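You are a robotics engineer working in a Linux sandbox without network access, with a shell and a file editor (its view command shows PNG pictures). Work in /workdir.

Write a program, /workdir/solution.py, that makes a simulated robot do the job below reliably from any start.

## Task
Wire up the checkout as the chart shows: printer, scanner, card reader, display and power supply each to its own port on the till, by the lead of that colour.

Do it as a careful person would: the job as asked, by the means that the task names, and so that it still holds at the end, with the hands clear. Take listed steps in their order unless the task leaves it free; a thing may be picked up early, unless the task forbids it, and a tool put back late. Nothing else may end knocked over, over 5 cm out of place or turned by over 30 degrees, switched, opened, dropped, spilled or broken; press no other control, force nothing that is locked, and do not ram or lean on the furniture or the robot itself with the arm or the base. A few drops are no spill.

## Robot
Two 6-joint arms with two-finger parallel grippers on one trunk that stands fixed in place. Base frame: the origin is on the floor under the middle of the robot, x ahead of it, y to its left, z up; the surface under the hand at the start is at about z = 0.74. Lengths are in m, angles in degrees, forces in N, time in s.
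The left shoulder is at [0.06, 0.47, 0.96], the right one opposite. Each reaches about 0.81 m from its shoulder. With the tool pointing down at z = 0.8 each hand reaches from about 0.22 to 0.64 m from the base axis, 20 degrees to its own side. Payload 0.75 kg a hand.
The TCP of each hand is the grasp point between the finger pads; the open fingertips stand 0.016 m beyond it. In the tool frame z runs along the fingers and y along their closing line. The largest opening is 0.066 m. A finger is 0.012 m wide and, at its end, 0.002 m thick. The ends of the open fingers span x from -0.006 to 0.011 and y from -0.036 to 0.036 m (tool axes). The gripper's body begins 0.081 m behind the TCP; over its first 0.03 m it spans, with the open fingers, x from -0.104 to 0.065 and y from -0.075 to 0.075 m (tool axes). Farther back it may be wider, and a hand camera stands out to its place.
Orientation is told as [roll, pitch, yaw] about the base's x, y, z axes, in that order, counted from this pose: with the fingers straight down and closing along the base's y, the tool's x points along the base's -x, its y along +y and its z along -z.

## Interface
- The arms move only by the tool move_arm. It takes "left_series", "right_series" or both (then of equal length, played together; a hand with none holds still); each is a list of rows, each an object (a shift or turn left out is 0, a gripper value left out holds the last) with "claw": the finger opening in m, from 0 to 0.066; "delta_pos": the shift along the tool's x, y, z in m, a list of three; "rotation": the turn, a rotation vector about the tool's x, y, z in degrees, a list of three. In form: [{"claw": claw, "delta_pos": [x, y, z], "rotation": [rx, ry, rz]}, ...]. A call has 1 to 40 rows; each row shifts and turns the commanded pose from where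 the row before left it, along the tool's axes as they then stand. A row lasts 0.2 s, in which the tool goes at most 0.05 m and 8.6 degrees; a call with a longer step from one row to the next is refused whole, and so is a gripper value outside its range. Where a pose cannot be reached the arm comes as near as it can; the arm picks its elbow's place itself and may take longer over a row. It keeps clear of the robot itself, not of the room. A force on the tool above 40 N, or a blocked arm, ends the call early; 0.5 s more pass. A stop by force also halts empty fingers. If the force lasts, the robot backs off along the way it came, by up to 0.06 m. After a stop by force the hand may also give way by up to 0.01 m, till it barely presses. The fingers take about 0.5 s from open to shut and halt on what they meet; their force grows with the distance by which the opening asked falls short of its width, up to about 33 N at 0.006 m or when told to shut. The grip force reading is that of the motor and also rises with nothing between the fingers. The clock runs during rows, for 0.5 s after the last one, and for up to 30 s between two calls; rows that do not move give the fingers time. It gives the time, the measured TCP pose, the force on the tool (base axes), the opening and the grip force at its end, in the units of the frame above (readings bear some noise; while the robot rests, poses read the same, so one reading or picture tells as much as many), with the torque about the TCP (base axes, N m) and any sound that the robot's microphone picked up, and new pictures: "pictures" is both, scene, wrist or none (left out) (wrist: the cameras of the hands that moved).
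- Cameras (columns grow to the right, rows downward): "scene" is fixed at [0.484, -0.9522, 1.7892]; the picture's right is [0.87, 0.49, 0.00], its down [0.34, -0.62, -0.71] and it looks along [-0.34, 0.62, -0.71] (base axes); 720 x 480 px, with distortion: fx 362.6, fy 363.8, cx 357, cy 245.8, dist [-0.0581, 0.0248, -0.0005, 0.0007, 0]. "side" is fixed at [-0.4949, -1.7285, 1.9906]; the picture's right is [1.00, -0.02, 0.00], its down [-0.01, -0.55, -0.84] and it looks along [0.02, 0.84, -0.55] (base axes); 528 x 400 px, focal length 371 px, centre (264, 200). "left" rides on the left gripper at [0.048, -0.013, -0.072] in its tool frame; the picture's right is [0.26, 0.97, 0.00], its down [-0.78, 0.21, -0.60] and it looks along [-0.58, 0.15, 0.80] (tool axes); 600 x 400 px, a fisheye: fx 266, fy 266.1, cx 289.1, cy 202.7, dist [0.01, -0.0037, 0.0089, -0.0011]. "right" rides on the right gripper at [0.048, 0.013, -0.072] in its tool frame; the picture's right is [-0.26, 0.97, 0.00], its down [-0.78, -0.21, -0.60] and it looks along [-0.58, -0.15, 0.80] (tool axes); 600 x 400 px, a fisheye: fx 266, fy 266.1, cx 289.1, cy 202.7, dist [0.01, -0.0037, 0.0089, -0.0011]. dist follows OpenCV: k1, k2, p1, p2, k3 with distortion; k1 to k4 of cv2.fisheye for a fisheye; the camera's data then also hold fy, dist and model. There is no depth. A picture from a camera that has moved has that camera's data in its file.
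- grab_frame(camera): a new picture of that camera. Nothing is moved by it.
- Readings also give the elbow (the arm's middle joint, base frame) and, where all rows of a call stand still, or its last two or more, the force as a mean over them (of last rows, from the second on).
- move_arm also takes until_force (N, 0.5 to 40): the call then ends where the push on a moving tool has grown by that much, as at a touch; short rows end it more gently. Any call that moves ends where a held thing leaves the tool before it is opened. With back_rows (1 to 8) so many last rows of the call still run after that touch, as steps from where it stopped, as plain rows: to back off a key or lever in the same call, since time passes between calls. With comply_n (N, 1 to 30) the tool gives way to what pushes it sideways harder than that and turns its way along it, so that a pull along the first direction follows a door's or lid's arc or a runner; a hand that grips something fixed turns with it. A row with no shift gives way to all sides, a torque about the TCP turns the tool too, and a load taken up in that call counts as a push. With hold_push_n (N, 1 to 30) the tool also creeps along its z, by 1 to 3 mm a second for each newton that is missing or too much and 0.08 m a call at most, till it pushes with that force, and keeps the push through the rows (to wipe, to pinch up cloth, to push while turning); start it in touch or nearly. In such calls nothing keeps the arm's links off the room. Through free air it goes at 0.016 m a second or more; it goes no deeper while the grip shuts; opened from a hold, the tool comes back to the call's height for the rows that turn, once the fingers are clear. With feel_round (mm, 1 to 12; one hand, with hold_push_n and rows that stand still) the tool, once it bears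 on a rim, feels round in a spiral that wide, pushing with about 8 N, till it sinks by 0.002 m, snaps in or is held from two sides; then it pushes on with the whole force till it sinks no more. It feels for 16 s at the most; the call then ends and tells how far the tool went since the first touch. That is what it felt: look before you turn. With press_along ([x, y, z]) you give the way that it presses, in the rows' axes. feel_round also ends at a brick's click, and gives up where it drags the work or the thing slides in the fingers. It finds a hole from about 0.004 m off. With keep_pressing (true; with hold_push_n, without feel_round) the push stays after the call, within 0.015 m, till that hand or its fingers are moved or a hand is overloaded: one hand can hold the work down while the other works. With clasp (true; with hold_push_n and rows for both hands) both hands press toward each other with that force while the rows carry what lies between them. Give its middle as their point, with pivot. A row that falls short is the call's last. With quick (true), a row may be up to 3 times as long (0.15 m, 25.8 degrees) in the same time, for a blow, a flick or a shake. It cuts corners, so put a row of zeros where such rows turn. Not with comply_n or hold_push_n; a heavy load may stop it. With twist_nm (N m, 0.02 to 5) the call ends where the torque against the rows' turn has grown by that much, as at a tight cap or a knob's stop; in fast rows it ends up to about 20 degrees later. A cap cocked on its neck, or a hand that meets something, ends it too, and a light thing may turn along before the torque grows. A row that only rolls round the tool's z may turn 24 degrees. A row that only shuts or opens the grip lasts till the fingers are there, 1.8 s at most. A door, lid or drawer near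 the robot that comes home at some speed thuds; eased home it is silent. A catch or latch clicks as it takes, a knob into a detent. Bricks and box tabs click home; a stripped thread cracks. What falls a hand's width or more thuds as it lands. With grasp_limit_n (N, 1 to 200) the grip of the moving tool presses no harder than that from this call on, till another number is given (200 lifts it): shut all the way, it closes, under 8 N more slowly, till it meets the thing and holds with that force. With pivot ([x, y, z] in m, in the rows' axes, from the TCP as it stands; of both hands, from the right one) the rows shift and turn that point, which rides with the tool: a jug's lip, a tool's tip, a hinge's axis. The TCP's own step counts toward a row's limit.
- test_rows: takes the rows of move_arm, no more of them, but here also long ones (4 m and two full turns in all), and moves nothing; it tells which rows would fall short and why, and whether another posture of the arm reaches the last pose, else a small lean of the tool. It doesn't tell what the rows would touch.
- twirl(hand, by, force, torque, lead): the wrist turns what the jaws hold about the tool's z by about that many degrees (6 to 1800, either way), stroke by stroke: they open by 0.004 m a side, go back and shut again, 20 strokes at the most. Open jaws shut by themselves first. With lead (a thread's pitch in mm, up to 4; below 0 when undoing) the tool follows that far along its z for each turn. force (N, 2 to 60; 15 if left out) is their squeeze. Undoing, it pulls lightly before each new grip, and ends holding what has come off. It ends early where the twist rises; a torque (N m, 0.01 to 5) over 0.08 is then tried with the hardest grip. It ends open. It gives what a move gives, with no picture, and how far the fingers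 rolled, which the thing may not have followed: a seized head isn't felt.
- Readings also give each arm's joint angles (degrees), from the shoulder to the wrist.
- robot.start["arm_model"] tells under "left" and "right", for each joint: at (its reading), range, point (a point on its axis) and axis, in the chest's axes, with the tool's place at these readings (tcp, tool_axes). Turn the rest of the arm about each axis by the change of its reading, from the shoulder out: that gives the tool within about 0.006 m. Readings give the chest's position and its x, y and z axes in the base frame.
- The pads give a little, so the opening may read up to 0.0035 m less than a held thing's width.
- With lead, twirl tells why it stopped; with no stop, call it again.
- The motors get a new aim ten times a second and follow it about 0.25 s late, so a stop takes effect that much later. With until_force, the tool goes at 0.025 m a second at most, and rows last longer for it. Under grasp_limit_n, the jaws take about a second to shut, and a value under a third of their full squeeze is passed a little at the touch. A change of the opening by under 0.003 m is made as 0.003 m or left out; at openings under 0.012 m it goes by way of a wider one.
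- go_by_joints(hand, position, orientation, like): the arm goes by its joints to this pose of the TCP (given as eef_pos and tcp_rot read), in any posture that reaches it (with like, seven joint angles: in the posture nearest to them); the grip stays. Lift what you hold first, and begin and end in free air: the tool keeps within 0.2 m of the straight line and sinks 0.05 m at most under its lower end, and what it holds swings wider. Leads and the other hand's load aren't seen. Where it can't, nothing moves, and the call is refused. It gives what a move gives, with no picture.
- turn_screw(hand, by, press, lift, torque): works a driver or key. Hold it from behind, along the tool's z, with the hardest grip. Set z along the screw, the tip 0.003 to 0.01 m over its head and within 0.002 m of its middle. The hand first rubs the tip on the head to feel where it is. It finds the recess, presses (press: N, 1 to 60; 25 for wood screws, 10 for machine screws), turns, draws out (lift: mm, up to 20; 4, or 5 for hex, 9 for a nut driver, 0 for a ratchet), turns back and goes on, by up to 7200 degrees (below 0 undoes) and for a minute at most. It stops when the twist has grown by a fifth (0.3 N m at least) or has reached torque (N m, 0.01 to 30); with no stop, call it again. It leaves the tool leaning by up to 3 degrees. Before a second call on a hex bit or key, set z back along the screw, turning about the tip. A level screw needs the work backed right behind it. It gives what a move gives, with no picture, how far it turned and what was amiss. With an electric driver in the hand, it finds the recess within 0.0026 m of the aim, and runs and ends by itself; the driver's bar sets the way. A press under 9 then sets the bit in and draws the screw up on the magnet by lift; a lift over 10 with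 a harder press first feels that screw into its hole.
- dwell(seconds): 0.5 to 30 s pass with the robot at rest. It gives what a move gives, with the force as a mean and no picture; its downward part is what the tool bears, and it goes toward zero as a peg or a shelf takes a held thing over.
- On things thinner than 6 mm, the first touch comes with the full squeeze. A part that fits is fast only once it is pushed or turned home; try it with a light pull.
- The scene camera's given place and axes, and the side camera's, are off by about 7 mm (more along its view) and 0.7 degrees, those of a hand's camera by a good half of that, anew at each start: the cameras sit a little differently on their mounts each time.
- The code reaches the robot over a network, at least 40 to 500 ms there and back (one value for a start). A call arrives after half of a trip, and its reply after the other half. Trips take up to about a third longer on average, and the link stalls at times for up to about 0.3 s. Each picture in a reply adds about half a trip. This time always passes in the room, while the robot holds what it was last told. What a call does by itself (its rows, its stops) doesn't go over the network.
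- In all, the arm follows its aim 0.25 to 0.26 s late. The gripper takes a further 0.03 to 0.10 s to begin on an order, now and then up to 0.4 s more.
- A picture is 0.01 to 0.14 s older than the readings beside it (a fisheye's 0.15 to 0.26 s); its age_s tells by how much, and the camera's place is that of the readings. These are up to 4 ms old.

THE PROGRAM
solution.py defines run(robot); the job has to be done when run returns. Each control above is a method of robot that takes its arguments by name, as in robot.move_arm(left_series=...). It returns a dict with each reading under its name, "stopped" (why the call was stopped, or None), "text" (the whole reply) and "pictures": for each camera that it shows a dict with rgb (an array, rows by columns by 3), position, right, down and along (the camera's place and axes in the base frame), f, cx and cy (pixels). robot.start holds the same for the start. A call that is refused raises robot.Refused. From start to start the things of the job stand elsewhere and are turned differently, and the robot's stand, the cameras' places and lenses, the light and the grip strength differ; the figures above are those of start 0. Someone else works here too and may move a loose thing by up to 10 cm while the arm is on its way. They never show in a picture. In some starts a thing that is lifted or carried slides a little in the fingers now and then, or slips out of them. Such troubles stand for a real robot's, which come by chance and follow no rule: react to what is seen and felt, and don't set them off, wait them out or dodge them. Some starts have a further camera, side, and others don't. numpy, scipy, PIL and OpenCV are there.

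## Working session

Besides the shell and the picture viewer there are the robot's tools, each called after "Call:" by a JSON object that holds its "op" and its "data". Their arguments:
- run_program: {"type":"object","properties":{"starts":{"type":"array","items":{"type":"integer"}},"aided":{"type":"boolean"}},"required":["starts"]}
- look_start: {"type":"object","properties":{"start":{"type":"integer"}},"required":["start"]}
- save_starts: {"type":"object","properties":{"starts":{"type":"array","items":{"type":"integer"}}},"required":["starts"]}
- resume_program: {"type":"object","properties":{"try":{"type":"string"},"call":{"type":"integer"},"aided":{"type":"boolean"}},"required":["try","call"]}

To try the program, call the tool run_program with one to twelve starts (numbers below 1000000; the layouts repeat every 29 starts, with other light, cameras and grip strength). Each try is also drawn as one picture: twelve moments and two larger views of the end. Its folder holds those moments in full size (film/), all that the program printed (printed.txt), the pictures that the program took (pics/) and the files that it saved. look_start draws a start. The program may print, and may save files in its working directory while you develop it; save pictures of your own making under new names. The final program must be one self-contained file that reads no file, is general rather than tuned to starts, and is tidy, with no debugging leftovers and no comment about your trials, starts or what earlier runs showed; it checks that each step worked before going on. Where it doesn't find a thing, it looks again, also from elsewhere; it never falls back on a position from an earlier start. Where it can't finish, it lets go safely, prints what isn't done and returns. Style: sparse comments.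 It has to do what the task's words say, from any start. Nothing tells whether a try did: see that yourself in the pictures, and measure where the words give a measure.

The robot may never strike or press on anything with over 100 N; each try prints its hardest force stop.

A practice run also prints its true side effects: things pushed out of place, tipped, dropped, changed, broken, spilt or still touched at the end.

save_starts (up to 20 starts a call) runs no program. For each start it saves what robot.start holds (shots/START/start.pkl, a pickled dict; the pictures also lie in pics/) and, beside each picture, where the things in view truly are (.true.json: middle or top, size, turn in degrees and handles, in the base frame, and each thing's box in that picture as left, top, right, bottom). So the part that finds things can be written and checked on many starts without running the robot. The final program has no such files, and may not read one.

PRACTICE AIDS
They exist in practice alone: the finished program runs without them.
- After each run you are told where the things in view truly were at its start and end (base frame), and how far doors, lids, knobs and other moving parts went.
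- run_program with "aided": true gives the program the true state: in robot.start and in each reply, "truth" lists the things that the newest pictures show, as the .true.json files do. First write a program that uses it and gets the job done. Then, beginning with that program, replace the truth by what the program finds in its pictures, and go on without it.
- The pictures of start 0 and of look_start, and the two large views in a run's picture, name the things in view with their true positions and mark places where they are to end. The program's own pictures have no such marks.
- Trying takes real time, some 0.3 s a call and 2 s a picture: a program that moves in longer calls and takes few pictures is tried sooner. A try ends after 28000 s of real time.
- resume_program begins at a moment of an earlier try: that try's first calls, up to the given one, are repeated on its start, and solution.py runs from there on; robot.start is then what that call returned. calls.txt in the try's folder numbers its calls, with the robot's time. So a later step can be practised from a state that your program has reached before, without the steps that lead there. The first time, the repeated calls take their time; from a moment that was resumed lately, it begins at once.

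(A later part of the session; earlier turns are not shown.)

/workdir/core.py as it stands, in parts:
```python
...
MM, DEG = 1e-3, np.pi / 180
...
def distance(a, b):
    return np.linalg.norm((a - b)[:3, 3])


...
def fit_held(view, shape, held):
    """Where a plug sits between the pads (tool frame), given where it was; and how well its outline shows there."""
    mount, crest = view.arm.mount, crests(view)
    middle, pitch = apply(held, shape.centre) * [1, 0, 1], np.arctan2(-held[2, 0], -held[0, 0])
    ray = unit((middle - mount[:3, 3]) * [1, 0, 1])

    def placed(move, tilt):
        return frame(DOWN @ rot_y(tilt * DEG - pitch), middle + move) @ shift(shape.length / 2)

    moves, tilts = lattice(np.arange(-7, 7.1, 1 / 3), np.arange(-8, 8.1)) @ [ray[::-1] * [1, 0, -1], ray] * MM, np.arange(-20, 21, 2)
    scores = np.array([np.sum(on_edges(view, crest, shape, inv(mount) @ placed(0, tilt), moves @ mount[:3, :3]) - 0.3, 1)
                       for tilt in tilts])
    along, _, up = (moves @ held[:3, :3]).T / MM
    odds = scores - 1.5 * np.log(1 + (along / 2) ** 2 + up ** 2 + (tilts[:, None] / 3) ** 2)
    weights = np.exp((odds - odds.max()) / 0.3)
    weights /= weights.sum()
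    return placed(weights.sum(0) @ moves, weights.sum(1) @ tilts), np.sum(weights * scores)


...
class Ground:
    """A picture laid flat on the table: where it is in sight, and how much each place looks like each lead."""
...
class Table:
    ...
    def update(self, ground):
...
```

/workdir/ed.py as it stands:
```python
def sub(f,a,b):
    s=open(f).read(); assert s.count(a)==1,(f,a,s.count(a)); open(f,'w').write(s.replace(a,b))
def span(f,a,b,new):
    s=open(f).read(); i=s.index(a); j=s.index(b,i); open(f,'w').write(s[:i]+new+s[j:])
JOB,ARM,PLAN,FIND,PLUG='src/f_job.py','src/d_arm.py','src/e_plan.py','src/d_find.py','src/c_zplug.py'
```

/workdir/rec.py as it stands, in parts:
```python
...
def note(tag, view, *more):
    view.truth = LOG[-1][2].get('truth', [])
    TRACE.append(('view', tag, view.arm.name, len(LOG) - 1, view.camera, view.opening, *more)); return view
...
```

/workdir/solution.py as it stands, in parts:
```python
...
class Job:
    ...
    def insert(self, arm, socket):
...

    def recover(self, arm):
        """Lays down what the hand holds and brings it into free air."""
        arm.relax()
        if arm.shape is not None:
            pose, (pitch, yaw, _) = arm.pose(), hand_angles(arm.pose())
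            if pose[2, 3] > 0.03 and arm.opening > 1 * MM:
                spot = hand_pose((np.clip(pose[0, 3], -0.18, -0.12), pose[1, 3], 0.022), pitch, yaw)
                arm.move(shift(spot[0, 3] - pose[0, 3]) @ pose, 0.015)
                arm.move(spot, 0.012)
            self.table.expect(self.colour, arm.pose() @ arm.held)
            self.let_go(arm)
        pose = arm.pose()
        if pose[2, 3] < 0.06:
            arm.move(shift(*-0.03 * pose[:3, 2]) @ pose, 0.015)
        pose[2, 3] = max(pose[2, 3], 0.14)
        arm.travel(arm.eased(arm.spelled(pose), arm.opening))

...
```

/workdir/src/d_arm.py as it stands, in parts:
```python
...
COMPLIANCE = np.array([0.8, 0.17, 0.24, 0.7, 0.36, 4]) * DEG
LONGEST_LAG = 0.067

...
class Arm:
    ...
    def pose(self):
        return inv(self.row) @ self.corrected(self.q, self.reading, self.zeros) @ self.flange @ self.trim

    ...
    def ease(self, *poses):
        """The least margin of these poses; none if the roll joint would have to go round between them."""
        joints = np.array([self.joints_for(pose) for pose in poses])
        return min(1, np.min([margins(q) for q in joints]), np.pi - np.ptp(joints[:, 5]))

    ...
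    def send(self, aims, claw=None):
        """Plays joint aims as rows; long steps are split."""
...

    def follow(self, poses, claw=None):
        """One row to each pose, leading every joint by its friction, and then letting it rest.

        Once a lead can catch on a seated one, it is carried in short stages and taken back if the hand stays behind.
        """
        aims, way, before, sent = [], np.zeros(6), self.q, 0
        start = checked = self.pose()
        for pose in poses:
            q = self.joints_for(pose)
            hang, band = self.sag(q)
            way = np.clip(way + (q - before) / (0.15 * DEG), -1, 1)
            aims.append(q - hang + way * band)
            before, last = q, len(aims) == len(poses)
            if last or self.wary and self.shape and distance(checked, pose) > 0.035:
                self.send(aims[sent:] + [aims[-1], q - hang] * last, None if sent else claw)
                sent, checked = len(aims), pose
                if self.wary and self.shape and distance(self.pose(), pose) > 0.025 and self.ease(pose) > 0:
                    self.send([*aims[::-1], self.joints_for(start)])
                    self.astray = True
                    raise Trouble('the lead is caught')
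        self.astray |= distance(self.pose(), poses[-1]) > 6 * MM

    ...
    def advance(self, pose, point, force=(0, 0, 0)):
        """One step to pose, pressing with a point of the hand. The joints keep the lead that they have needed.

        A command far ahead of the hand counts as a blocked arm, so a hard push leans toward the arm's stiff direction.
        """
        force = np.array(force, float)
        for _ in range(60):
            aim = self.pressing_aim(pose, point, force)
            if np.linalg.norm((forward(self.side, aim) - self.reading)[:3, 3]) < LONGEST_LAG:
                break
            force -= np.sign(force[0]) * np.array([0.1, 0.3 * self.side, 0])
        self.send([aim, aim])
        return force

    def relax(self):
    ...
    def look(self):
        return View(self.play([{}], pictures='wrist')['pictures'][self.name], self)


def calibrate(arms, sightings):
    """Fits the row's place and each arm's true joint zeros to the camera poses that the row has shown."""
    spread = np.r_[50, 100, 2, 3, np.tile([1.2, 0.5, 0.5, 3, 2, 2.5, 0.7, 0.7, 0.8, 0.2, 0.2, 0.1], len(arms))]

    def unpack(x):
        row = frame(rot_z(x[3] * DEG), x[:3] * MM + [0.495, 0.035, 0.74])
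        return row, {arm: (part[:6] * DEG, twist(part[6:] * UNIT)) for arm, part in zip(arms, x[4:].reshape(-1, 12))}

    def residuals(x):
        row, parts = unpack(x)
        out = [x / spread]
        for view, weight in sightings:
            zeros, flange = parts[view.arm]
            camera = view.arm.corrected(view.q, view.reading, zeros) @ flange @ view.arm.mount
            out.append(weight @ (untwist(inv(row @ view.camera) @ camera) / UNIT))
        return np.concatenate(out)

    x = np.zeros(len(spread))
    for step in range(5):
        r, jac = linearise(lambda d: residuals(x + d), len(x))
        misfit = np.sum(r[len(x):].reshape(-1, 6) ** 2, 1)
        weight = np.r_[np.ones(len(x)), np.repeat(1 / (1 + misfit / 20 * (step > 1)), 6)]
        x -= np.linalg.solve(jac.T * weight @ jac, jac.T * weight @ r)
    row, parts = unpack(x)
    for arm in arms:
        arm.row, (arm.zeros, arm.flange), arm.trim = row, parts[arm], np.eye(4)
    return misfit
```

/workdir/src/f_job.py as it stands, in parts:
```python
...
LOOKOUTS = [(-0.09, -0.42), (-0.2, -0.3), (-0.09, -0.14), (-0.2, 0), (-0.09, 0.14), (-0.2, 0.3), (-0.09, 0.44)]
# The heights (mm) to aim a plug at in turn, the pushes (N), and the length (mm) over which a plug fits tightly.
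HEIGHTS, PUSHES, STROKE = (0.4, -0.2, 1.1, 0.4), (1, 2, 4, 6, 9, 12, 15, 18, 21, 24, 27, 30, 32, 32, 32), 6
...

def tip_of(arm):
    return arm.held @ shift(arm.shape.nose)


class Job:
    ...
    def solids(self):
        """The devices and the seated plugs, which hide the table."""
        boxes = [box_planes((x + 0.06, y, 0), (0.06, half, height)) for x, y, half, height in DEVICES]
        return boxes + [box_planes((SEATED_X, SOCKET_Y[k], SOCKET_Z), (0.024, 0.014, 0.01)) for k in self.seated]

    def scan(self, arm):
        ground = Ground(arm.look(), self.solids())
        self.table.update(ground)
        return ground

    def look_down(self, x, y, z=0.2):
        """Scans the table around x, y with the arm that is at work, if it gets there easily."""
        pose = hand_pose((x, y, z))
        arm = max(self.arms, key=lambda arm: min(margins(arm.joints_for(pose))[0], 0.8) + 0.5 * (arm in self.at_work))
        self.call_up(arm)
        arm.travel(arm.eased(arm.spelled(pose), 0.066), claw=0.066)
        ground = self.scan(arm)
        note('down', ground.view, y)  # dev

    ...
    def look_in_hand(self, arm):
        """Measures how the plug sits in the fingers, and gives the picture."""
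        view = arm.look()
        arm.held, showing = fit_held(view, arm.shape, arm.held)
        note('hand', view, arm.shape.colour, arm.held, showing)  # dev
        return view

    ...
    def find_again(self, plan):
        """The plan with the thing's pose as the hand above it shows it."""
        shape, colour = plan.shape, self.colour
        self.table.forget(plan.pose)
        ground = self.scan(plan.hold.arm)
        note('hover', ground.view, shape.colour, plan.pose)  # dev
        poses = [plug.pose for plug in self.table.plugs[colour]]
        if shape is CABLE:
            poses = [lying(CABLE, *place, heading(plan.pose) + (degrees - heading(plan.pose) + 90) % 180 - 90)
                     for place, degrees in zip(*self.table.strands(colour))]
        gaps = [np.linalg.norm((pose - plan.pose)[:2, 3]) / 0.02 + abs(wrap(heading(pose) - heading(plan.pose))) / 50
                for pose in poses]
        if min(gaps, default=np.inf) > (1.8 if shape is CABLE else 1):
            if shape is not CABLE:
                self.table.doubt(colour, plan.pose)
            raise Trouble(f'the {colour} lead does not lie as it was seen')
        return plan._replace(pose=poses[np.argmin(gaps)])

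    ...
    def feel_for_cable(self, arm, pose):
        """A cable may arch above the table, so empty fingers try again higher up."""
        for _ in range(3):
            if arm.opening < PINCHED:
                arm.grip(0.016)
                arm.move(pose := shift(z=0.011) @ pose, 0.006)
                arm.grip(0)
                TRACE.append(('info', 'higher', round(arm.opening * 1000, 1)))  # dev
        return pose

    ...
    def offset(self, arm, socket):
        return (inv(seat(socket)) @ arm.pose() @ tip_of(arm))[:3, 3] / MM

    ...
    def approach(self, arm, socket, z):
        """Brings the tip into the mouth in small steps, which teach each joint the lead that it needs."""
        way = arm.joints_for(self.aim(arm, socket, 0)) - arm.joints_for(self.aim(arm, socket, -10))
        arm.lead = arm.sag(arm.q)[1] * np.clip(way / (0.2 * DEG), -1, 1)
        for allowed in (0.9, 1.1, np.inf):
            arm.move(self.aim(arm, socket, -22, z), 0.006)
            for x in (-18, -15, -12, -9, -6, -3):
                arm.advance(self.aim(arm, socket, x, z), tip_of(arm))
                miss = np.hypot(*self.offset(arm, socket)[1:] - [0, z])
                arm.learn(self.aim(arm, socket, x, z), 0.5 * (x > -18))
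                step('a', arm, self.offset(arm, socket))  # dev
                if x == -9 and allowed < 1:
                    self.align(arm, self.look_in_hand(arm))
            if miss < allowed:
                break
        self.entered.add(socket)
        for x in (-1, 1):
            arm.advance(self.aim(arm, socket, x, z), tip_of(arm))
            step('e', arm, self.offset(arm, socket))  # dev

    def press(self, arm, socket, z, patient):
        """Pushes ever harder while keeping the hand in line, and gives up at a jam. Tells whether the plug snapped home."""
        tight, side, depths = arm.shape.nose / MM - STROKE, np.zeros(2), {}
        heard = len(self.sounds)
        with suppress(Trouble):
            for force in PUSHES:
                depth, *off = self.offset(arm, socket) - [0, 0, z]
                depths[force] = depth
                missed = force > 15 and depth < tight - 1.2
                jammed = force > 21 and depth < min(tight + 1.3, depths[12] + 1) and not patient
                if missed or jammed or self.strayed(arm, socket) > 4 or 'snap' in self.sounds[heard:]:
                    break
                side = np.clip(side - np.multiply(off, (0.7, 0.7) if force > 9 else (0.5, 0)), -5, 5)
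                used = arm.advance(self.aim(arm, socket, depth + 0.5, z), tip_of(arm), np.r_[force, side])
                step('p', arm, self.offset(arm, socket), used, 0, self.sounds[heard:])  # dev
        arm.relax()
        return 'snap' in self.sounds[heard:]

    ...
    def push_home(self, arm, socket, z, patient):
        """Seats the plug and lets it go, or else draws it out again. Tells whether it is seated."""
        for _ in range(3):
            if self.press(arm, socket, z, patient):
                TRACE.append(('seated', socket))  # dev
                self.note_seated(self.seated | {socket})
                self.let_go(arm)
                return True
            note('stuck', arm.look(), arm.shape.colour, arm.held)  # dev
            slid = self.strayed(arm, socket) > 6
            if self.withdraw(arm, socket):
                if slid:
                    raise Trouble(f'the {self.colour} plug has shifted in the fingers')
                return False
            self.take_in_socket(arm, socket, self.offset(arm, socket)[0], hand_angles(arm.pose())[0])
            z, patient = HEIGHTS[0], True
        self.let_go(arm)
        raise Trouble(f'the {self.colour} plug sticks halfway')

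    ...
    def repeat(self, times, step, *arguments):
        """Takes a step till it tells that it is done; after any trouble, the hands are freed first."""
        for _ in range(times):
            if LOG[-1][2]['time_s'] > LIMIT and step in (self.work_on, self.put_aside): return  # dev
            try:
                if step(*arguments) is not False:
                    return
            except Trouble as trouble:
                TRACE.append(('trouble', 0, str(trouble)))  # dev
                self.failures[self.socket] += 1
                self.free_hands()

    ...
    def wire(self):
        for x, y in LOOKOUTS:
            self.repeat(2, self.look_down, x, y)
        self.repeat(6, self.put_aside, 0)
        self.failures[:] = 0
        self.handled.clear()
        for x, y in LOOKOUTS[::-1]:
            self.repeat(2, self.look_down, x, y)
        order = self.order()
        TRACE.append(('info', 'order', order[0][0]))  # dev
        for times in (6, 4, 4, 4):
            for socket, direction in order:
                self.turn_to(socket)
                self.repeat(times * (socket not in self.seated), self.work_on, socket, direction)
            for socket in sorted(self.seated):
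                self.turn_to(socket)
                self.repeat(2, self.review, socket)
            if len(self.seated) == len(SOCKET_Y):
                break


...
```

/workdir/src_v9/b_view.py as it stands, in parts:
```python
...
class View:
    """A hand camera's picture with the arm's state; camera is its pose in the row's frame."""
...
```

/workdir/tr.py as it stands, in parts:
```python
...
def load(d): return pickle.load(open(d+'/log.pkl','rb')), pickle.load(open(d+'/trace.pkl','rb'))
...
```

View /workdir/v/a.png

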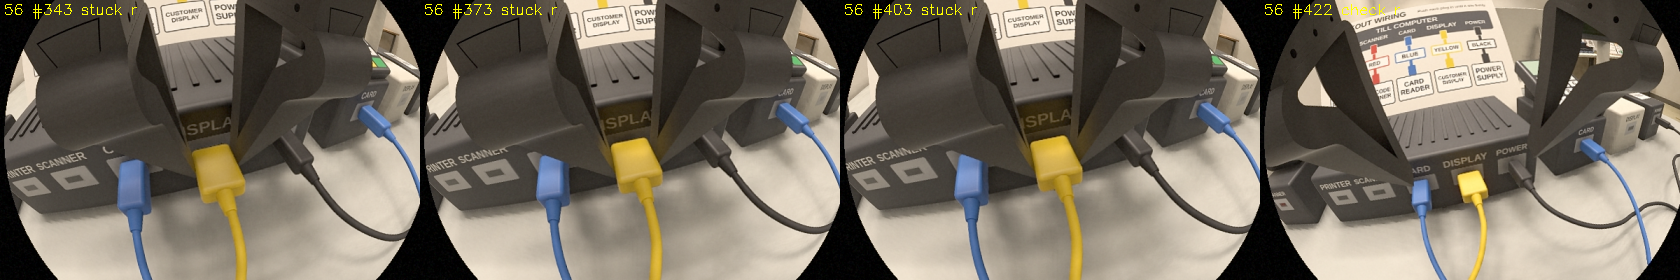

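```bash
cd /workdir && cp -r src src_v10 && cat > e_.py <<'EOF'
from ed import *
sub(JOB,'''        for _ in range(3):
            if self.press(arm, socket, z, patient):''','''        for z in (z, *REGRIP_HEIGHTS):
            if self.press(arm, socket, z, patient):''')
sub(JOB,"            z, patient = HEIGHTS[0], True\n","            patient = True\n")
span(JOB,"# The heights (mm) to aim","def tip_of",'''# The heights (mm) to aim a plug at in turn, and those for a fresh hold on one that sticks.
HEIGHTS, REGRIP_HEIGHTS = (0.4, -0.2, 1.1, 0.4), (-1, 0.4)
# The pushes (N) in turn, and the length (mm) over which a plug fits tightly.
PUSHES, STROKE = (1, 2, 4, 6, 9, 12, 15, 18, 21, 24, 27, 30, 32, 32, 32), 6
# The least opening of fingers that hold a cable.
PINCHED = 0.8 * MM


''')
sub(JOB,"for times in (6, 4, 4, 4):","for times in (10, 6, 4, 4):")
sub(JOB,"arm.held, showing = fit_held(view, arm.shape, arm.held)","arm.held = fit_held(view, arm.shape, arm.held)")
sub(JOB,"arm.shape.colour, arm.held, showing)  # dev","arm.shape.colour, arm.held, 0)  # dev")
sub(PLUG,"weights.sum(1) @ tilts), np.sum(weights * scores)","weights.sum(1) @ tilts)")
sub(PLUG,", given where it was; and how well its outline shows there.",", given where it was.")
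sub(JOB,"used = arm.advance(","arm.advance(")
sub(JOB,"self.offset(arm, socket), used, 0,","self.offset(arm, socket), np.r_[force, side], 0,")
sub(ARM,"        self.send([aim, aim])\n        return force\n","        self.send([aim, aim])\n")
sub(ARM,"parts[arm], np.eye(4)\n    return misfit","parts[arm], np.eye(4)")
sub(JOB,"        self.table.update(ground)\n        return ground\n","        self.table.update(ground)\n")
sub(JOB,"        ground = Ground(arm.look(), self.solids())\n        self.table.update(ground)\n","        self.table.update(Ground(arm.look(), self.solids()))\n")
sub(JOB,"        ground = self.scan(arm)\n        note('down', ground.view, y)","        self.scan(arm)\n        note('down', View.last, y)")
sub(JOB,"        ground = self.scan(plan.hold.arm)\n        note('hover', ground.view,","        self.scan(plan.hold.arm)\n        note('hover', View.last,")
span(ARM,"                if self.wary and self.shape and distance(self.pose(), pose) > 0.025","                    self.send([*aims[::-1]",'''                if self.wary and self.shape and self.held_back(pose):
''')
sub(ARM,'''    def follow(self, poses, claw=None):''','''    def held_back(self, pose):
        """Whether the hand has stayed behind this pose, or is pulled hard other than upward."""
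        pull = np.linalg.norm(np.minimum(self.force, [np.inf, np.inf, 0]))
        return pull > HARDEST_PULL or distance(self.pose(), pose) > 0.025 and self.ease(pose) > 0

    def follow(self, poses, claw=None):''')
sub(ARM,"and taken back if the hand stays behind.","and taken back if it holds the hand.")
sub(ARM,"LONGEST_LAG = 0.067","LONGEST_LAG, HARDEST_PULL = 0.067, 20")
EOF
python e_.py && rm e_.py; cat src/b_view.py src/c_row.py
```

```text
# ---- Pictures ----

def sample(image, uv):
    grid = uv.astype(np.float32).reshape(uv.shape[0], -1, 2)
    values = cv2.remap(image, grid, None, cv2.INTER_LINEAR, borderMode=cv2.BORDER_REPLICATE)
    return values.reshape(uv.shape[:-1] + image.shape[2:])


def blocked(planes, eye, rays, margin=0.0):
    """Which segments from eye to eye + ray pass through the convex solid with these planes."""
    slope = rays @ planes[:, :3].T
    at = (margin - planes[:, :3] @ eye - planes[:, 3]) / np.where(np.abs(slope) < 1e-12, 1e-12, slope)
    return np.where(slope < 0, at, 0).max(-1, initial=0) < np.where(slope > 0, at, 1).min(-1, initial=1)


# One finger in the tool frame (mm), with y counted from its pad.
BLADE = [(-0.65, 0, 15.3), (9, 0, 15.3), (8.6, 1.5, 16), (-0.65, 1.5, 15.3), (-26.1, 7, -54),
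         (18, 21.8, -30), (18, 5, -30), (-24, 27, -54), (15, 7, -54)]
KNUCKLE = [(x, y, z) for y in (8, 29) for x, z in ((18, -32), (25, -39), (27, -50), (19, -90), (-24, -90), (-24, -52))]
FINGER = [ConvexHull(np.array(part) * MM).equations for part in (BLADE, KNUCKLE)]
FINGER_EDGES = [((-0.65, -0.09, 15.2), (-26.1, 6.98, -54), (-1, -1, 0), np.linspace(0.03, 0.9, 24)),
                ((-0.65, -0.09, 15.2), (11, 0.08, 15.47), (0, -1, 1), np.linspace(0.2, 0.8, 5)),
                ((8.6, 0.96, 17.5), (18, 21.75, -30), (1, 1, 1), np.linspace(0.04, 0.6, 16))]


def best_peak(rise, steps, reach, trust=1.0):
    """The place and height of each row's best peak, favouring the middle."""
    a, b, c = rise[:, :-2], rise[:, 1:-1], rise[:, 2:]
    height = ((b >= a) & (b >= c)) * b * trust
    pick = np.arange(len(rise)), np.argmax(height * np.exp(-0.5 * (steps / reach) ** 2), 1)
    a, b, c = a[pick], b[pick], c[pick]
    return steps[pick[1]] + 0.5 * np.clip(0.5 * (a - c) / np.minimum(a - 2 * b + c, -1e-6), -1, 1), height[pick]


class Edges:
    """Points on edges, each with the edge's direction, its outward normal and the sign of its contrast."""

    def __init__(self, rows):
        self.at, self.along, self.out, self.sign = (np.array(column, float) for column in zip(*rows))


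class View:
    """A hand camera's picture with the arm's state; camera is its pose in the row's frame."""

    def __init__(self, picture, arm):
        self.rgb = cv2.GaussianBlur(picture['rgb'].astype(np.float32), (0, 0), 0.7)
        self.grey, self.relative = self.rgb.mean(2), None
        self.focal = np.array([picture['f'], picture['fy']])
        self.centre = np.array([picture['cx'], picture['cy']])
        self.lens = picture['dist']
        self.arm, self.q, self.reading, self.opening = arm, arm.q, arm.reading, arm.opening
        self.camera = arm.pose() @ arm.mount

    def pixels(self, points):
        radius = np.hypot(points[..., 0], points[..., 1]) + 1e-12
        angle = np.arctan2(radius, points[..., 2])
        a2, k = angle * angle, self.lens
        bent = angle * (1 + a2 * (k[0] + a2 * (k[1] + a2 * (k[2] + a2 * k[3]))))
        return points[..., :2] * (bent / radius)[..., None] * self.focal + self.centre

    def framed(self, uv, margin=6):
        inside = (uv > margin).all(-1) & (uv < np.array(self.grey.shape[::-1]) - 1 - margin).all(-1)
        return inside & (np.linalg.norm(uv - self.centre, axis=-1) < 290)

    def sees(self, points, margin=1.2 * MM):
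        """Which points (camera frame) are in the picture and not behind a finger."""
        seen = self.framed(self.pixels(points))
        rays = points @ self.arm.mount[:3, :3].T
        for mirror in ([1, 1, 1], [1, -1, 1]):
            for part in FINGER:
                seen &= ~blocked(part, self.arm.mount[:3, 3] * mirror - [0, self.opening / 2, 0], rays * mirror, margin)
        return seen

    def across(self, edges, pose, reach):
        """For a model at pose (camera frame): its pixels, normals, search lines, their steps, and pixels per mm."""
        uv = self.pixels(apply(pose, edges.at))
        along = unit(self.pixels(apply(pose, edges.at + 1e-4 * edges.along)) - uv)
        normal = along[:, ::-1] * [1, -1]
        scale = np.sum(normal * (self.pixels(apply(pose, edges.at + MM * edges.out)) - uv), 1)
        normal *= np.sign(scale)[:, None]
        steps = np.arange(-reach, reach + 0.01, 0.5)
        grid = uv[:, None, None] + steps[:, None, None] * normal[:, None, None] + [[-1], [0], [1]] * along[:, None, None]
        return uv, normal, grid, steps, np.abs(scale)

    def find_edges(self, edges, pose, reach):
        """Where the model's edges are found in the picture, their normals, strengths and pixels per mm."""
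        uv, normal, grid, steps, scale = self.across(edges, pose, reach + 1)
        profile = sample(self.grey, grid).mean(2)
        offset, strength = best_peak((profile[:, 2:] - profile[:, :-2]) * edges.sign[:, None], steps[2:-2], reach)
        return uv + offset[:, None] * normal, normal, strength, scale

    def misfit(self, points, found, normal):
        return np.sum((self.pixels(points) - found) * normal, 1)


def robust_fit(residuals, x, spread, scale):
    """Gauss-Newton steps with Cauchy weights and a prior about zero. Gives x, the misfits and their information."""
    for _ in range(4):
        r, jac = linearise(lambda d: residuals(x + d), len(x))
        weighted = jac.T / (scale ** 2 + r ** 2)
        x = x - np.linalg.solve(weighted @ jac + np.diag(spread ** -2.0), weighted @ r + x / spread ** 2)
    return x, residuals(x), weighted @ jac


def fit_mount(views, guess):
    """The camera's true place on the hand, from the outlines of the fingers."""
    models = [Edges([((np.add(a, np.subtract(b, a) * u) * MM + [0, view.opening / 2, 0]) * mirror,
                      unit(np.subtract(b, a)) * mirror, np.multiply(out, mirror), 1)
                     for mirror in ([1, 1, 1], [1, -1, 1]) for a, b, out, us in FINGER_EDGES for u in us])
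              for view in views]
    x = np.zeros(6)
    for reach in (30, 20, 12, 8, 5, 3, 3):
        found = []
        for view, edges in zip(views, models):
            uv, normal, strength, _ = view.find_edges(edges, inv(guess @ twist(x * UNIT)), reach)
            far_side = (edges.at[:, 1] * guess[1, 3] > 0) & (edges.out[:, 0] <= 0) & (view.opening < 0.03)
            use = (strength > 8) & view.framed(uv) & ~far_side
            found.append((view, edges.at[use], uv[use], normal[use]))
        x, r, _ = robust_fit(lambda x: np.concatenate([view.misfit(apply(inv(guess @ twist(x * UNIT)), at), uv, normal)
                                                       for view, at, uv, normal in found]),
                             x, np.array([2.5, 2.5, 5, 0.3, 0.3, 0.3]), max(reach / 10, 0.3))
    return guess @ twist(x * UNIT), np.sum(np.abs(r) < 0.5) / sum(len(edges.at) for edges in models)


# ---- The row of devices ----

# The sockets from left to right, each with the lead that the chart gives it.
SOCKET_NAME = ['printer', 'scanner'] + ['till'] * 5 + ['card reader', 'display', 'power supply']
SOCKET_Y = np.array([345, 195, 90, 45, 0, -45, -90, -185, -290, -385]) * MM
SOCKET_LEAD = ['grey', 'red', 'grey', 'red', 'blue', 'yellow', 'black', 'blue', 'yellow', 'black']
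SOCKET_Z = 40 * MM
PALE_DEVICES = (0, 8)
HOLE = {'grey': (6.72, 2.88), 'red': (6.72, 2.88), 'blue': (6.62, 4.53), 'yellow': (7.63, 2.88), 'black': (3.06, 3.06)}
DARK_FEET = ((195, 33), (0, 118), (-185, 35), (-385, 28))


def row_edges():
    rows = []
    for k, y in enumerate(SOCKET_Y / MM):
        plate, (a, b) = 1 if k in PALE_DEVICES else -1, HOLE[SOCKET_LEAD[k]]
        for s in (1, -1):
            rows += [((0, y + u, 40.1 + 9.65 * s), (0, 1, 0), (0, 0, s), plate) for u in np.linspace(-12, 12, 7)]
            rows += [((0, y + 15.1 * s, 40 + u), (0, 0, 1), (0, s, 0), plate) for u in (-6, -2, 2, 6)]
            if a > b:
                rows += [((0, y + u * a, 40 + b * s), (0, 1, 0), (0, 0, s), 1) for u in (-0.45, 0, 0.45)]
                rows += [((0, y + a * s, 40), (0, 0, 1), (0, s, 0), 1)]
            else:
                rows += [((0, y + a * s * c, 40 + a * s * n), (0, -n, c), (0, s * c, s * n), 1)
                         for c, n in ((1, 0), (0.707, 0.707), (0, 1), (-0.707, 0.707))]
    for y, half in DARK_FEET:
        rows += [((1.6, y + u, 1), (0, 1, 0), (0, 0, -1), 1) for u in np.linspace(6 - half, half - 6, half // 5)]
    return Edges([(np.array(at) * MM, *rest) for at, *rest in rows])


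ROW = row_edges()


def track_row(view, camera, spread, reaches, hidden=None):
    """Refines the camera's pose on the row's edges. Gives it, its information, and the edges met and looked for."""
    x = np.zeros(6)
    for reach in reaches:
        to_camera = inv(camera @ twist(x * UNIT))
        uv, normal, strength, scale = view.find_edges(ROW, to_camera, reach)
        visible = view.sees(apply(to_camera, ROW.at)) & (scale > 0.55)
        if hidden:
            visible &= ~hidden(apply(to_camera, ROW.at))
        use = visible & (strength > 3)
        if use.sum() < 12:
            return camera, np.zeros((6, 6)), 0, max(visible.sum(), 1)
        x, r, information = robust_fit(
            lambda x: view.misfit(apply(inv(camera @ twist(x * UNIT)), ROW.at[use]), uv[use], normal[use]),
            x, spread, max(reach / 8, 0.25))
    return camera @ twist(x * UNIT), information, np.sum(np.abs(r) < 0.6), visible.sum()


def search_row(view, camera, span):
    """The shift of the camera, within span (mm), at which the row's edges show best."""
    use = view.sees(apply(inv(camera), ROW.at))
    if use.sum() < 12:
        return camera
    axes = [np.arange(-s, s + 0.1, step) * MM for s, step in zip(span, (3, 1.5, 1.5))]
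    shifts = np.stack(np.meshgrid(*axes), -1).reshape(-1, 1, 3)
    a, b = (sample(view.grey, view.pixels(apply(inv(camera), ROW.at[use] + s * ROW.out[use] - shifts)))
            for s in (1.3 * MM, -1.3 * MM))
    score = np.tanh((a - b) * ROW.sign[use] / (0.15 * (a + b) + 2)).sum(1)
    return shift(*shifts[score.argmax(), 0]) @ camera


def plate_peaks(view):
    """Likely socket plates: their (y, z) on the assumed front of the row, their pixels and their scores."""
    y, z = np.meshgrid(view.camera[1, 3] + 0.3 - np.arange(600) * MM, 0.12 - np.arange(170) * MM)
    points = apply(inv(view.camera), np.stack([0 * y, y, z], -1))
    uv = view.pixels(points)
    image = np.log(sample(view.grey, uv) + 8)
    best = np.full(image.shape, -1, np.float32)
    for size in (0.68, 0.76, 0.85, 0.95, 1.07, 1.2, 1.35, 1.5):
        a, b = int(21 * size), int(15 * size)
        u, v = np.abs(np.meshgrid(np.arange(-a, a + 1) / size, np.arange(-b, b + 1) / size))
        plate = cv2.GaussianBlur(((u < 15) & (v < 10)) - 0.7 * ((u < 5.5) & (v < 2.8)), (0, 0), 1)
        padded = cv2.copyMakeBorder(image, b, b, a, a, cv2.BORDER_REPLICATE)
        best = np.maximum(best, cv2.matchTemplate(padded, plate.astype(np.float32), cv2.TM_CCOEFF_NORMED))
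    window = np.ones((15, 25))
    best[cv2.erode(view.sees(points).astype(np.uint8), window) == 0] = -1
    i, j = np.nonzero((best == cv2.dilate(best, window)) & (best > 0.5))
    top = np.argsort(-best[i, j])[:14]
    i, j = i[top], j[top]
    return np.c_[y[i, j], z[i, j]], uv[i, j], best[i, j]


def lock_row(view):
    """The camera's pose from the plates in a picture of the till, when the row's place is only roughly known."""
    places, uv, scores = plate_peaks(view)
    places = places - [view.camera[1, 3], 0]
    matches = {}
    for three in combinations(np.argsort(-places[:, 0]), 3):
        y, z = places[list(three)].T
        gaps = -np.diff(y)
        if gaps.min() < 0.025 or gaps.max() > 0.075 or abs(z[1] - np.interp(-y[1], -y[::2], z[::2])) > 0.003:
            continue
        for first in (2, 3, 4):
            pairs = dict(zip(range(first, first + 3), three))
            for grown in (0.06, 0.11, 0.16):
                known, (y, z) = SOCKET_Y[list(pairs)], places[list(pairs.values())].T
                terms = np.vstack([np.c_[known, np.ones(len(y)), -known * y], [0, 0, 0.0015]])
                h = np.linalg.lstsq(terms, np.r_[y, 0], rcond=None)[0]
                want_y = (h[0] * SOCKET_Y + h[1]) / (1 + h[2] * SOCKET_Y)
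                want_z = np.c_[want_y, np.ones(10)] @ np.linalg.lstsq(np.c_[y, np.ones(len(y))], z, rcond=None)[0]
                for k in set(range(10)) - set(pairs) - set(PALE_DEVICES):
                    gap = np.abs(known - SOCKET_Y[k]).min()
                    off = np.hypot(places[:, 0] - want_y[k], 1.5 * (places[:, 1] - want_z[k]))
                    if gap < grown and off.min() < 0.003 + 0.1 * gap:
                        pairs[k] = off.argmin()
            matches[tuple(sorted(pairs.items()))] = scores[list(pairs.values())].sum()
    best = None, 0
    for pairs in sorted(matches, key=matches.get)[-3:]:
        sockets, peaks = np.array(pairs).T
        points = np.c_[0 * sockets, SOCKET_Y[sockets], SOCKET_Z + 0 * sockets]
        start = view.camera[:3, 3] * [1, 0, 1] + [0, np.mean(SOCKET_Y[sockets] - places[peaks, 0]), 0]

        def camera(x):
            return frame((twist(x) @ view.camera)[:3, :3], start + x[:3])

        fit = least_squares(lambda x: np.r_[(view.pixels(apply(inv(camera(x)), points)) - uv[peaks]).ravel(),
                                            x / [0.05, 0.1, 0.008, 0.07, 0.06, 0.08]], np.zeros(6))
        pose, _, met, sought = track_row(view, camera(fit.x), np.array([15.0] * 3 + [4] * 3), (4, 3, 2))
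        if met > max(best[1], 0.75 * sought, 110):
            best = pose, met
    return best[0]
```

```bash
cd /workdir && cat > e_.py <<'EOF'
from ed import *
sub('src/b_view.py',"        self.camera = arm.pose() @ arm.mount\n","        self.camera = arm.pose() @ arm.mount\n        View.last = self  # dev\n")
sub(JOB,'''    def recover(self, arm):
        """Lays down what the hand holds and brings it into free air."""''','''    def recover(self, arm, lower):
        """Lets go of what the hand holds, after lowering it if asked to, and brings the hand into free air."""''')
sub(JOB,"            if pose[2, 3] > 0.03 and arm.opening > 1 * MM:","            if lower and pose[2, 3] > 0.03 and arm.opening > PINCHED:")
sub(JOB,'''            for _ in range(3):
                with suppress(Trouble):
                    self.recover(arm)''','''            for lower in (True, True, False, False):
                with suppress(Trouble):
                    self.recover(arm, lower)''')
EOF
python e_.py && rm e_.py
cat > final.sh <<'EOF'
#!/bin/bash
cd /workdir; cat src/[a-z]_*.py | grep -v '# dev$' > solution.py; python -m py_compile solution.py
EOF
chmod +x final.sh; ./final.sh; wc solution.py; grep -nE 'TRACE|LOG|LIMIT|note\(|step\(' solution.py; awk 'length>125' solution.py | wc -l; awk '{if(length>m)m=length}END{print m}' solution.py
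cat > lint.py <<'EOF'
import ast,builtins,collections,re
src=open('solution.py').read(); t=ast.parse(src)
cnt=collections.Counter(re.findall(r'[A-Za-z_]\w*',src))
for n in ast.walk(t):
    if isinstance(n,(ast.FunctionDef,ast.ClassDef)) and cnt[n.name]<2: print('unused def',n.name)
for n in t.body:
    if isinstance(n,ast.Assign):
        for x in ast.walk(n.targets[0]):
            if isinstance(x,ast.Name) and cnt[x.id]<2: print('unused const',x.id)
    if isinstance(n,(ast.Import,ast.ImportFrom)):
        for a in n.names:
            if cnt[(a.asname or a.name)]<2: print('unused import',a.name)
glob={x.id for n in t.body if isinstance(n,ast.Assign) for x in ast.walk(n) if isinstance(x,ast.Name)}|{n.name for n in t.body if isinstance(n,(ast.FunctionDef,ast.ClassDef))}|{(a.asname or a.name) for n in t.body if isinstance(n,(ast.Import,ast.ImportFrom)) for a in n.names}|set(dir(builtins))
fs=[n for n in t.body if isinstance(n,ast.FunctionDef)]+[m for n in t.body if isinstance(n,ast.ClassDef) for m in n.body if isinstance(m,ast.FunctionDef)]
for f in fs:
    st={x.id for x in ast.walk(f) if isinstance(x,ast.Name) and isinstance(x.ctx,ast.Store)}|{a.arg for a in ast.walk(f) if isinstance(a,ast.arg)}|{x.name for x in ast.walk(f) if isinstance(x,(ast.FunctionDef,ast.ExceptHandler)) and x is not f}
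    ld={x.id for x in ast.walk(f) if isinstance(x,ast.Name) and isinstance(x.ctx,ast.Load)}
    for v in st-ld-{'_','self',None}: print('unused local',f.name,v)
    for v in ld-st-glob: print('undefined',f.name,v)
attrs={x.attr for x in ast.walk(t) if isinstance(x,ast.Attribute) and isinstance(x.ctx,ast.Store)}-{x.attr for x in ast.walk(t) if isinstance(x,ast.Attribute) and isinstance(x.ctx,ast.Load)}
print('unused attrs',attrs)
EOF
python lint.py; cat > /tmp/t.py <<'EOF'
import sys,glob; sys.path.insert(0,'/workdir')
from tr import *
seen={}
for d in sorted(glob.glob('runs/02[012]_start*'))+sorted(glob.glob('runs/01[89]_start*')):
    k=int(d.split('start')[1])%29
    if k in seen: continue
    L,T=load(d); v=[t for t in T if t[0]=='view' and t[1]=='check' and t[6]==4]
    if v:
        im=L[v[0][3]][2]['pictures'][v[0][2]]['rgb'][0:230,170:470][...,::-1].copy(); cv2.putText(im,str(k),(2,222),0,.6,(0,255,255),2); seen[k]=cv2.resize(im,None,fx=.8,fy=.8,interpolation=cv2.INTER_AREA)
ims=[seen[k] for k in sorted(seen)]; print(len(ims)); ims+=[0*ims[0]]*(-len(ims)%6)
cv2.imwrite('v/a.png',np.vstack([np.hstack(ims[i:i+6]) for i in range(0,len(ims),6)]))
EOF
python /tmp/t.py
```

```text
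  1970  12864 100253 solution.py
1917:                if step(*arguments) is not False:
16
137
unused def run
unused local repeat trouble
unused attrs set()Traceback (most recent call last):
  File "/tmp/t.py", line 7, in <module>
    L,T=load(d); v=[t for t in T if t[0]=='view' and t[1]=='check' and t[6]==4]
                                                                       ~^^^
IndexError: tuple index out of range
```

View /workdir/v/a.png

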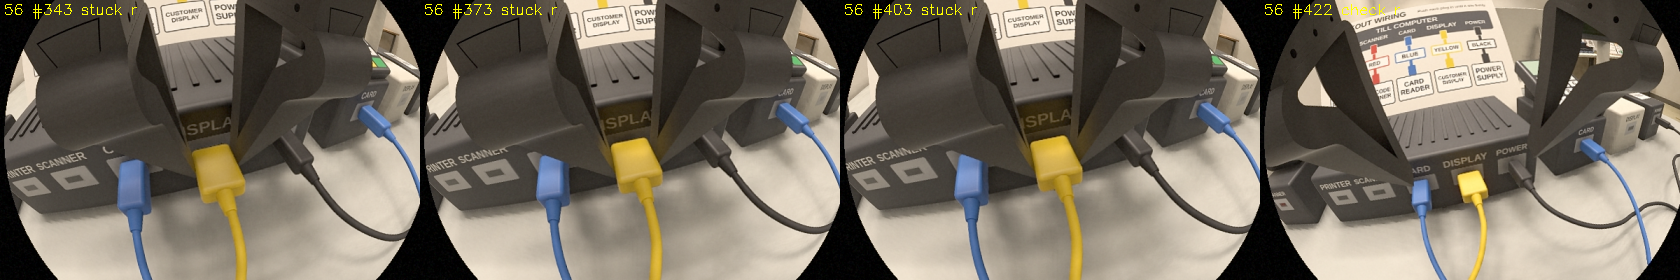

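```bash
cd /workdir && sed -i "s/t\[1\]=='check' and t\[6\]==4/t[1]=='check' and len(t)>6 and t[6]==4/" /tmp/t.py && python /tmp/t.py; cat > e_.py <<'EOF'
from ed import *
sub(JOB,"                self.failures[self.socket] += 1\n","                print(f'Setback with the {self.colour} lead: {trouble}.')\n                self.failures[self.socket] += 1\n")
EOF
python e_.py; rm e_.py; ./final.sh; python lint.py; awk 'length>125{print FILENAME":"FNR": "$0}' src/[a-z]_*.py | grep -v '# dev$'
```

```text
24
unused def run
unused attrs set()
src/c_zplug.py:71:         edges.clear = ~np.choose(part, [blocked(cone, eye, 2 * rays), blocked(self.body, eye, 2 * rays, (-0.8 if corners else 0.3) * MM),
src/c_zplug.py:194:     moves, tilts = lattice(np.arange(-7, 7.1, 1 / 3), np.arange(-8, 8.1)) @ [ray[::-1] * [1, 0, -1], ray] * MM, np.arange(-20, 21, 2)
src/d_arm.py:23:                  [(-9, 30, -62), (-9, 76, -62), (16, 76, -62), (16, 76, -92), (-9, 76, -92)], [(-35, 25, -200), (35, 25, -200)])
src/d_find.py:42:     pose, met, sought = track_plug(view, like, shape, pose, np.ravel(np.reshape(spread, (2, 3)) @ np.abs(level.T)), (4, 3, 2))
src/d_find.py:114:         self.leads = {colour: sample(like, view.pixels(in_camera)).clip(0, 1) * self.seen for colour, like in self.alike.items()}
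src/d_find.py:168:                                            lying(shape, *middles[i], headings[j], rolled), (3, 3, 0.6 * give, 2 * give, give, 4))
src/e_plan.py:98:         return best(Plan(merit(self.shape, flat, hold, ease), self.shape, flat, hold, None) for hold, ease in self.takers).hold
src/e_plan.py:133:         leans = {np.clip(rolled * (abs(rolled) > 5), -38, 38) + step for step in (0, -give / 2, give / 2, 1 - give, give - 1)}
src/e_plan.py:134:         return best(self.holds(self.shape, plug, [(hold._replace(lean=lean), ease) for hold, ease in self.takers for lean in leans
src/e_plan.py:175:         return self.holds(CABLE, pose, [(Hold(*choice), 1) for choice in product(self.arms, pitches, (0, -10, 10), (0, 180))])
src/e_plan.py:183:             (Hold(*choice), 1) for choice in product(self.arms, (-25, -35, -12, 0, 12), leans, (0, 180), (0, -8 * MM, 8 * MM))])[:16]
src/e_plan.py:196:                             shift(z=0.12) @ grasp_pose(shape, pose, giver.hold), shift(*0.06 * laid[:2, 0], 0.12) @ drop, drop]
src/e_plan.py:253:         """Where the whole lead could lie: the cost, the place of its bend and its plugs' heading; the cheapest come first."""
src/e_plan.py:258:         fits = ((x > TABLE_EDGE + 0.005) & (x < 0.045) & ((x < -0.02) | (y > 0.43)) & (np.abs(y) < 0.57 - 0.05 * (y < 0))).all(2)
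src/e_plan.py:279:         takers = [giver for giver in givers if any(giver.hold.arm is hold.arm for hold, _ in self.takers) and giver.merit > -0.6][:30]
src/e_plan.py:284:             plugs = [lying(self.shape, *(place + turned(np.array([LEG, side]), degrees)[0]), degrees) for side in (-0.02, 0.02)]
```

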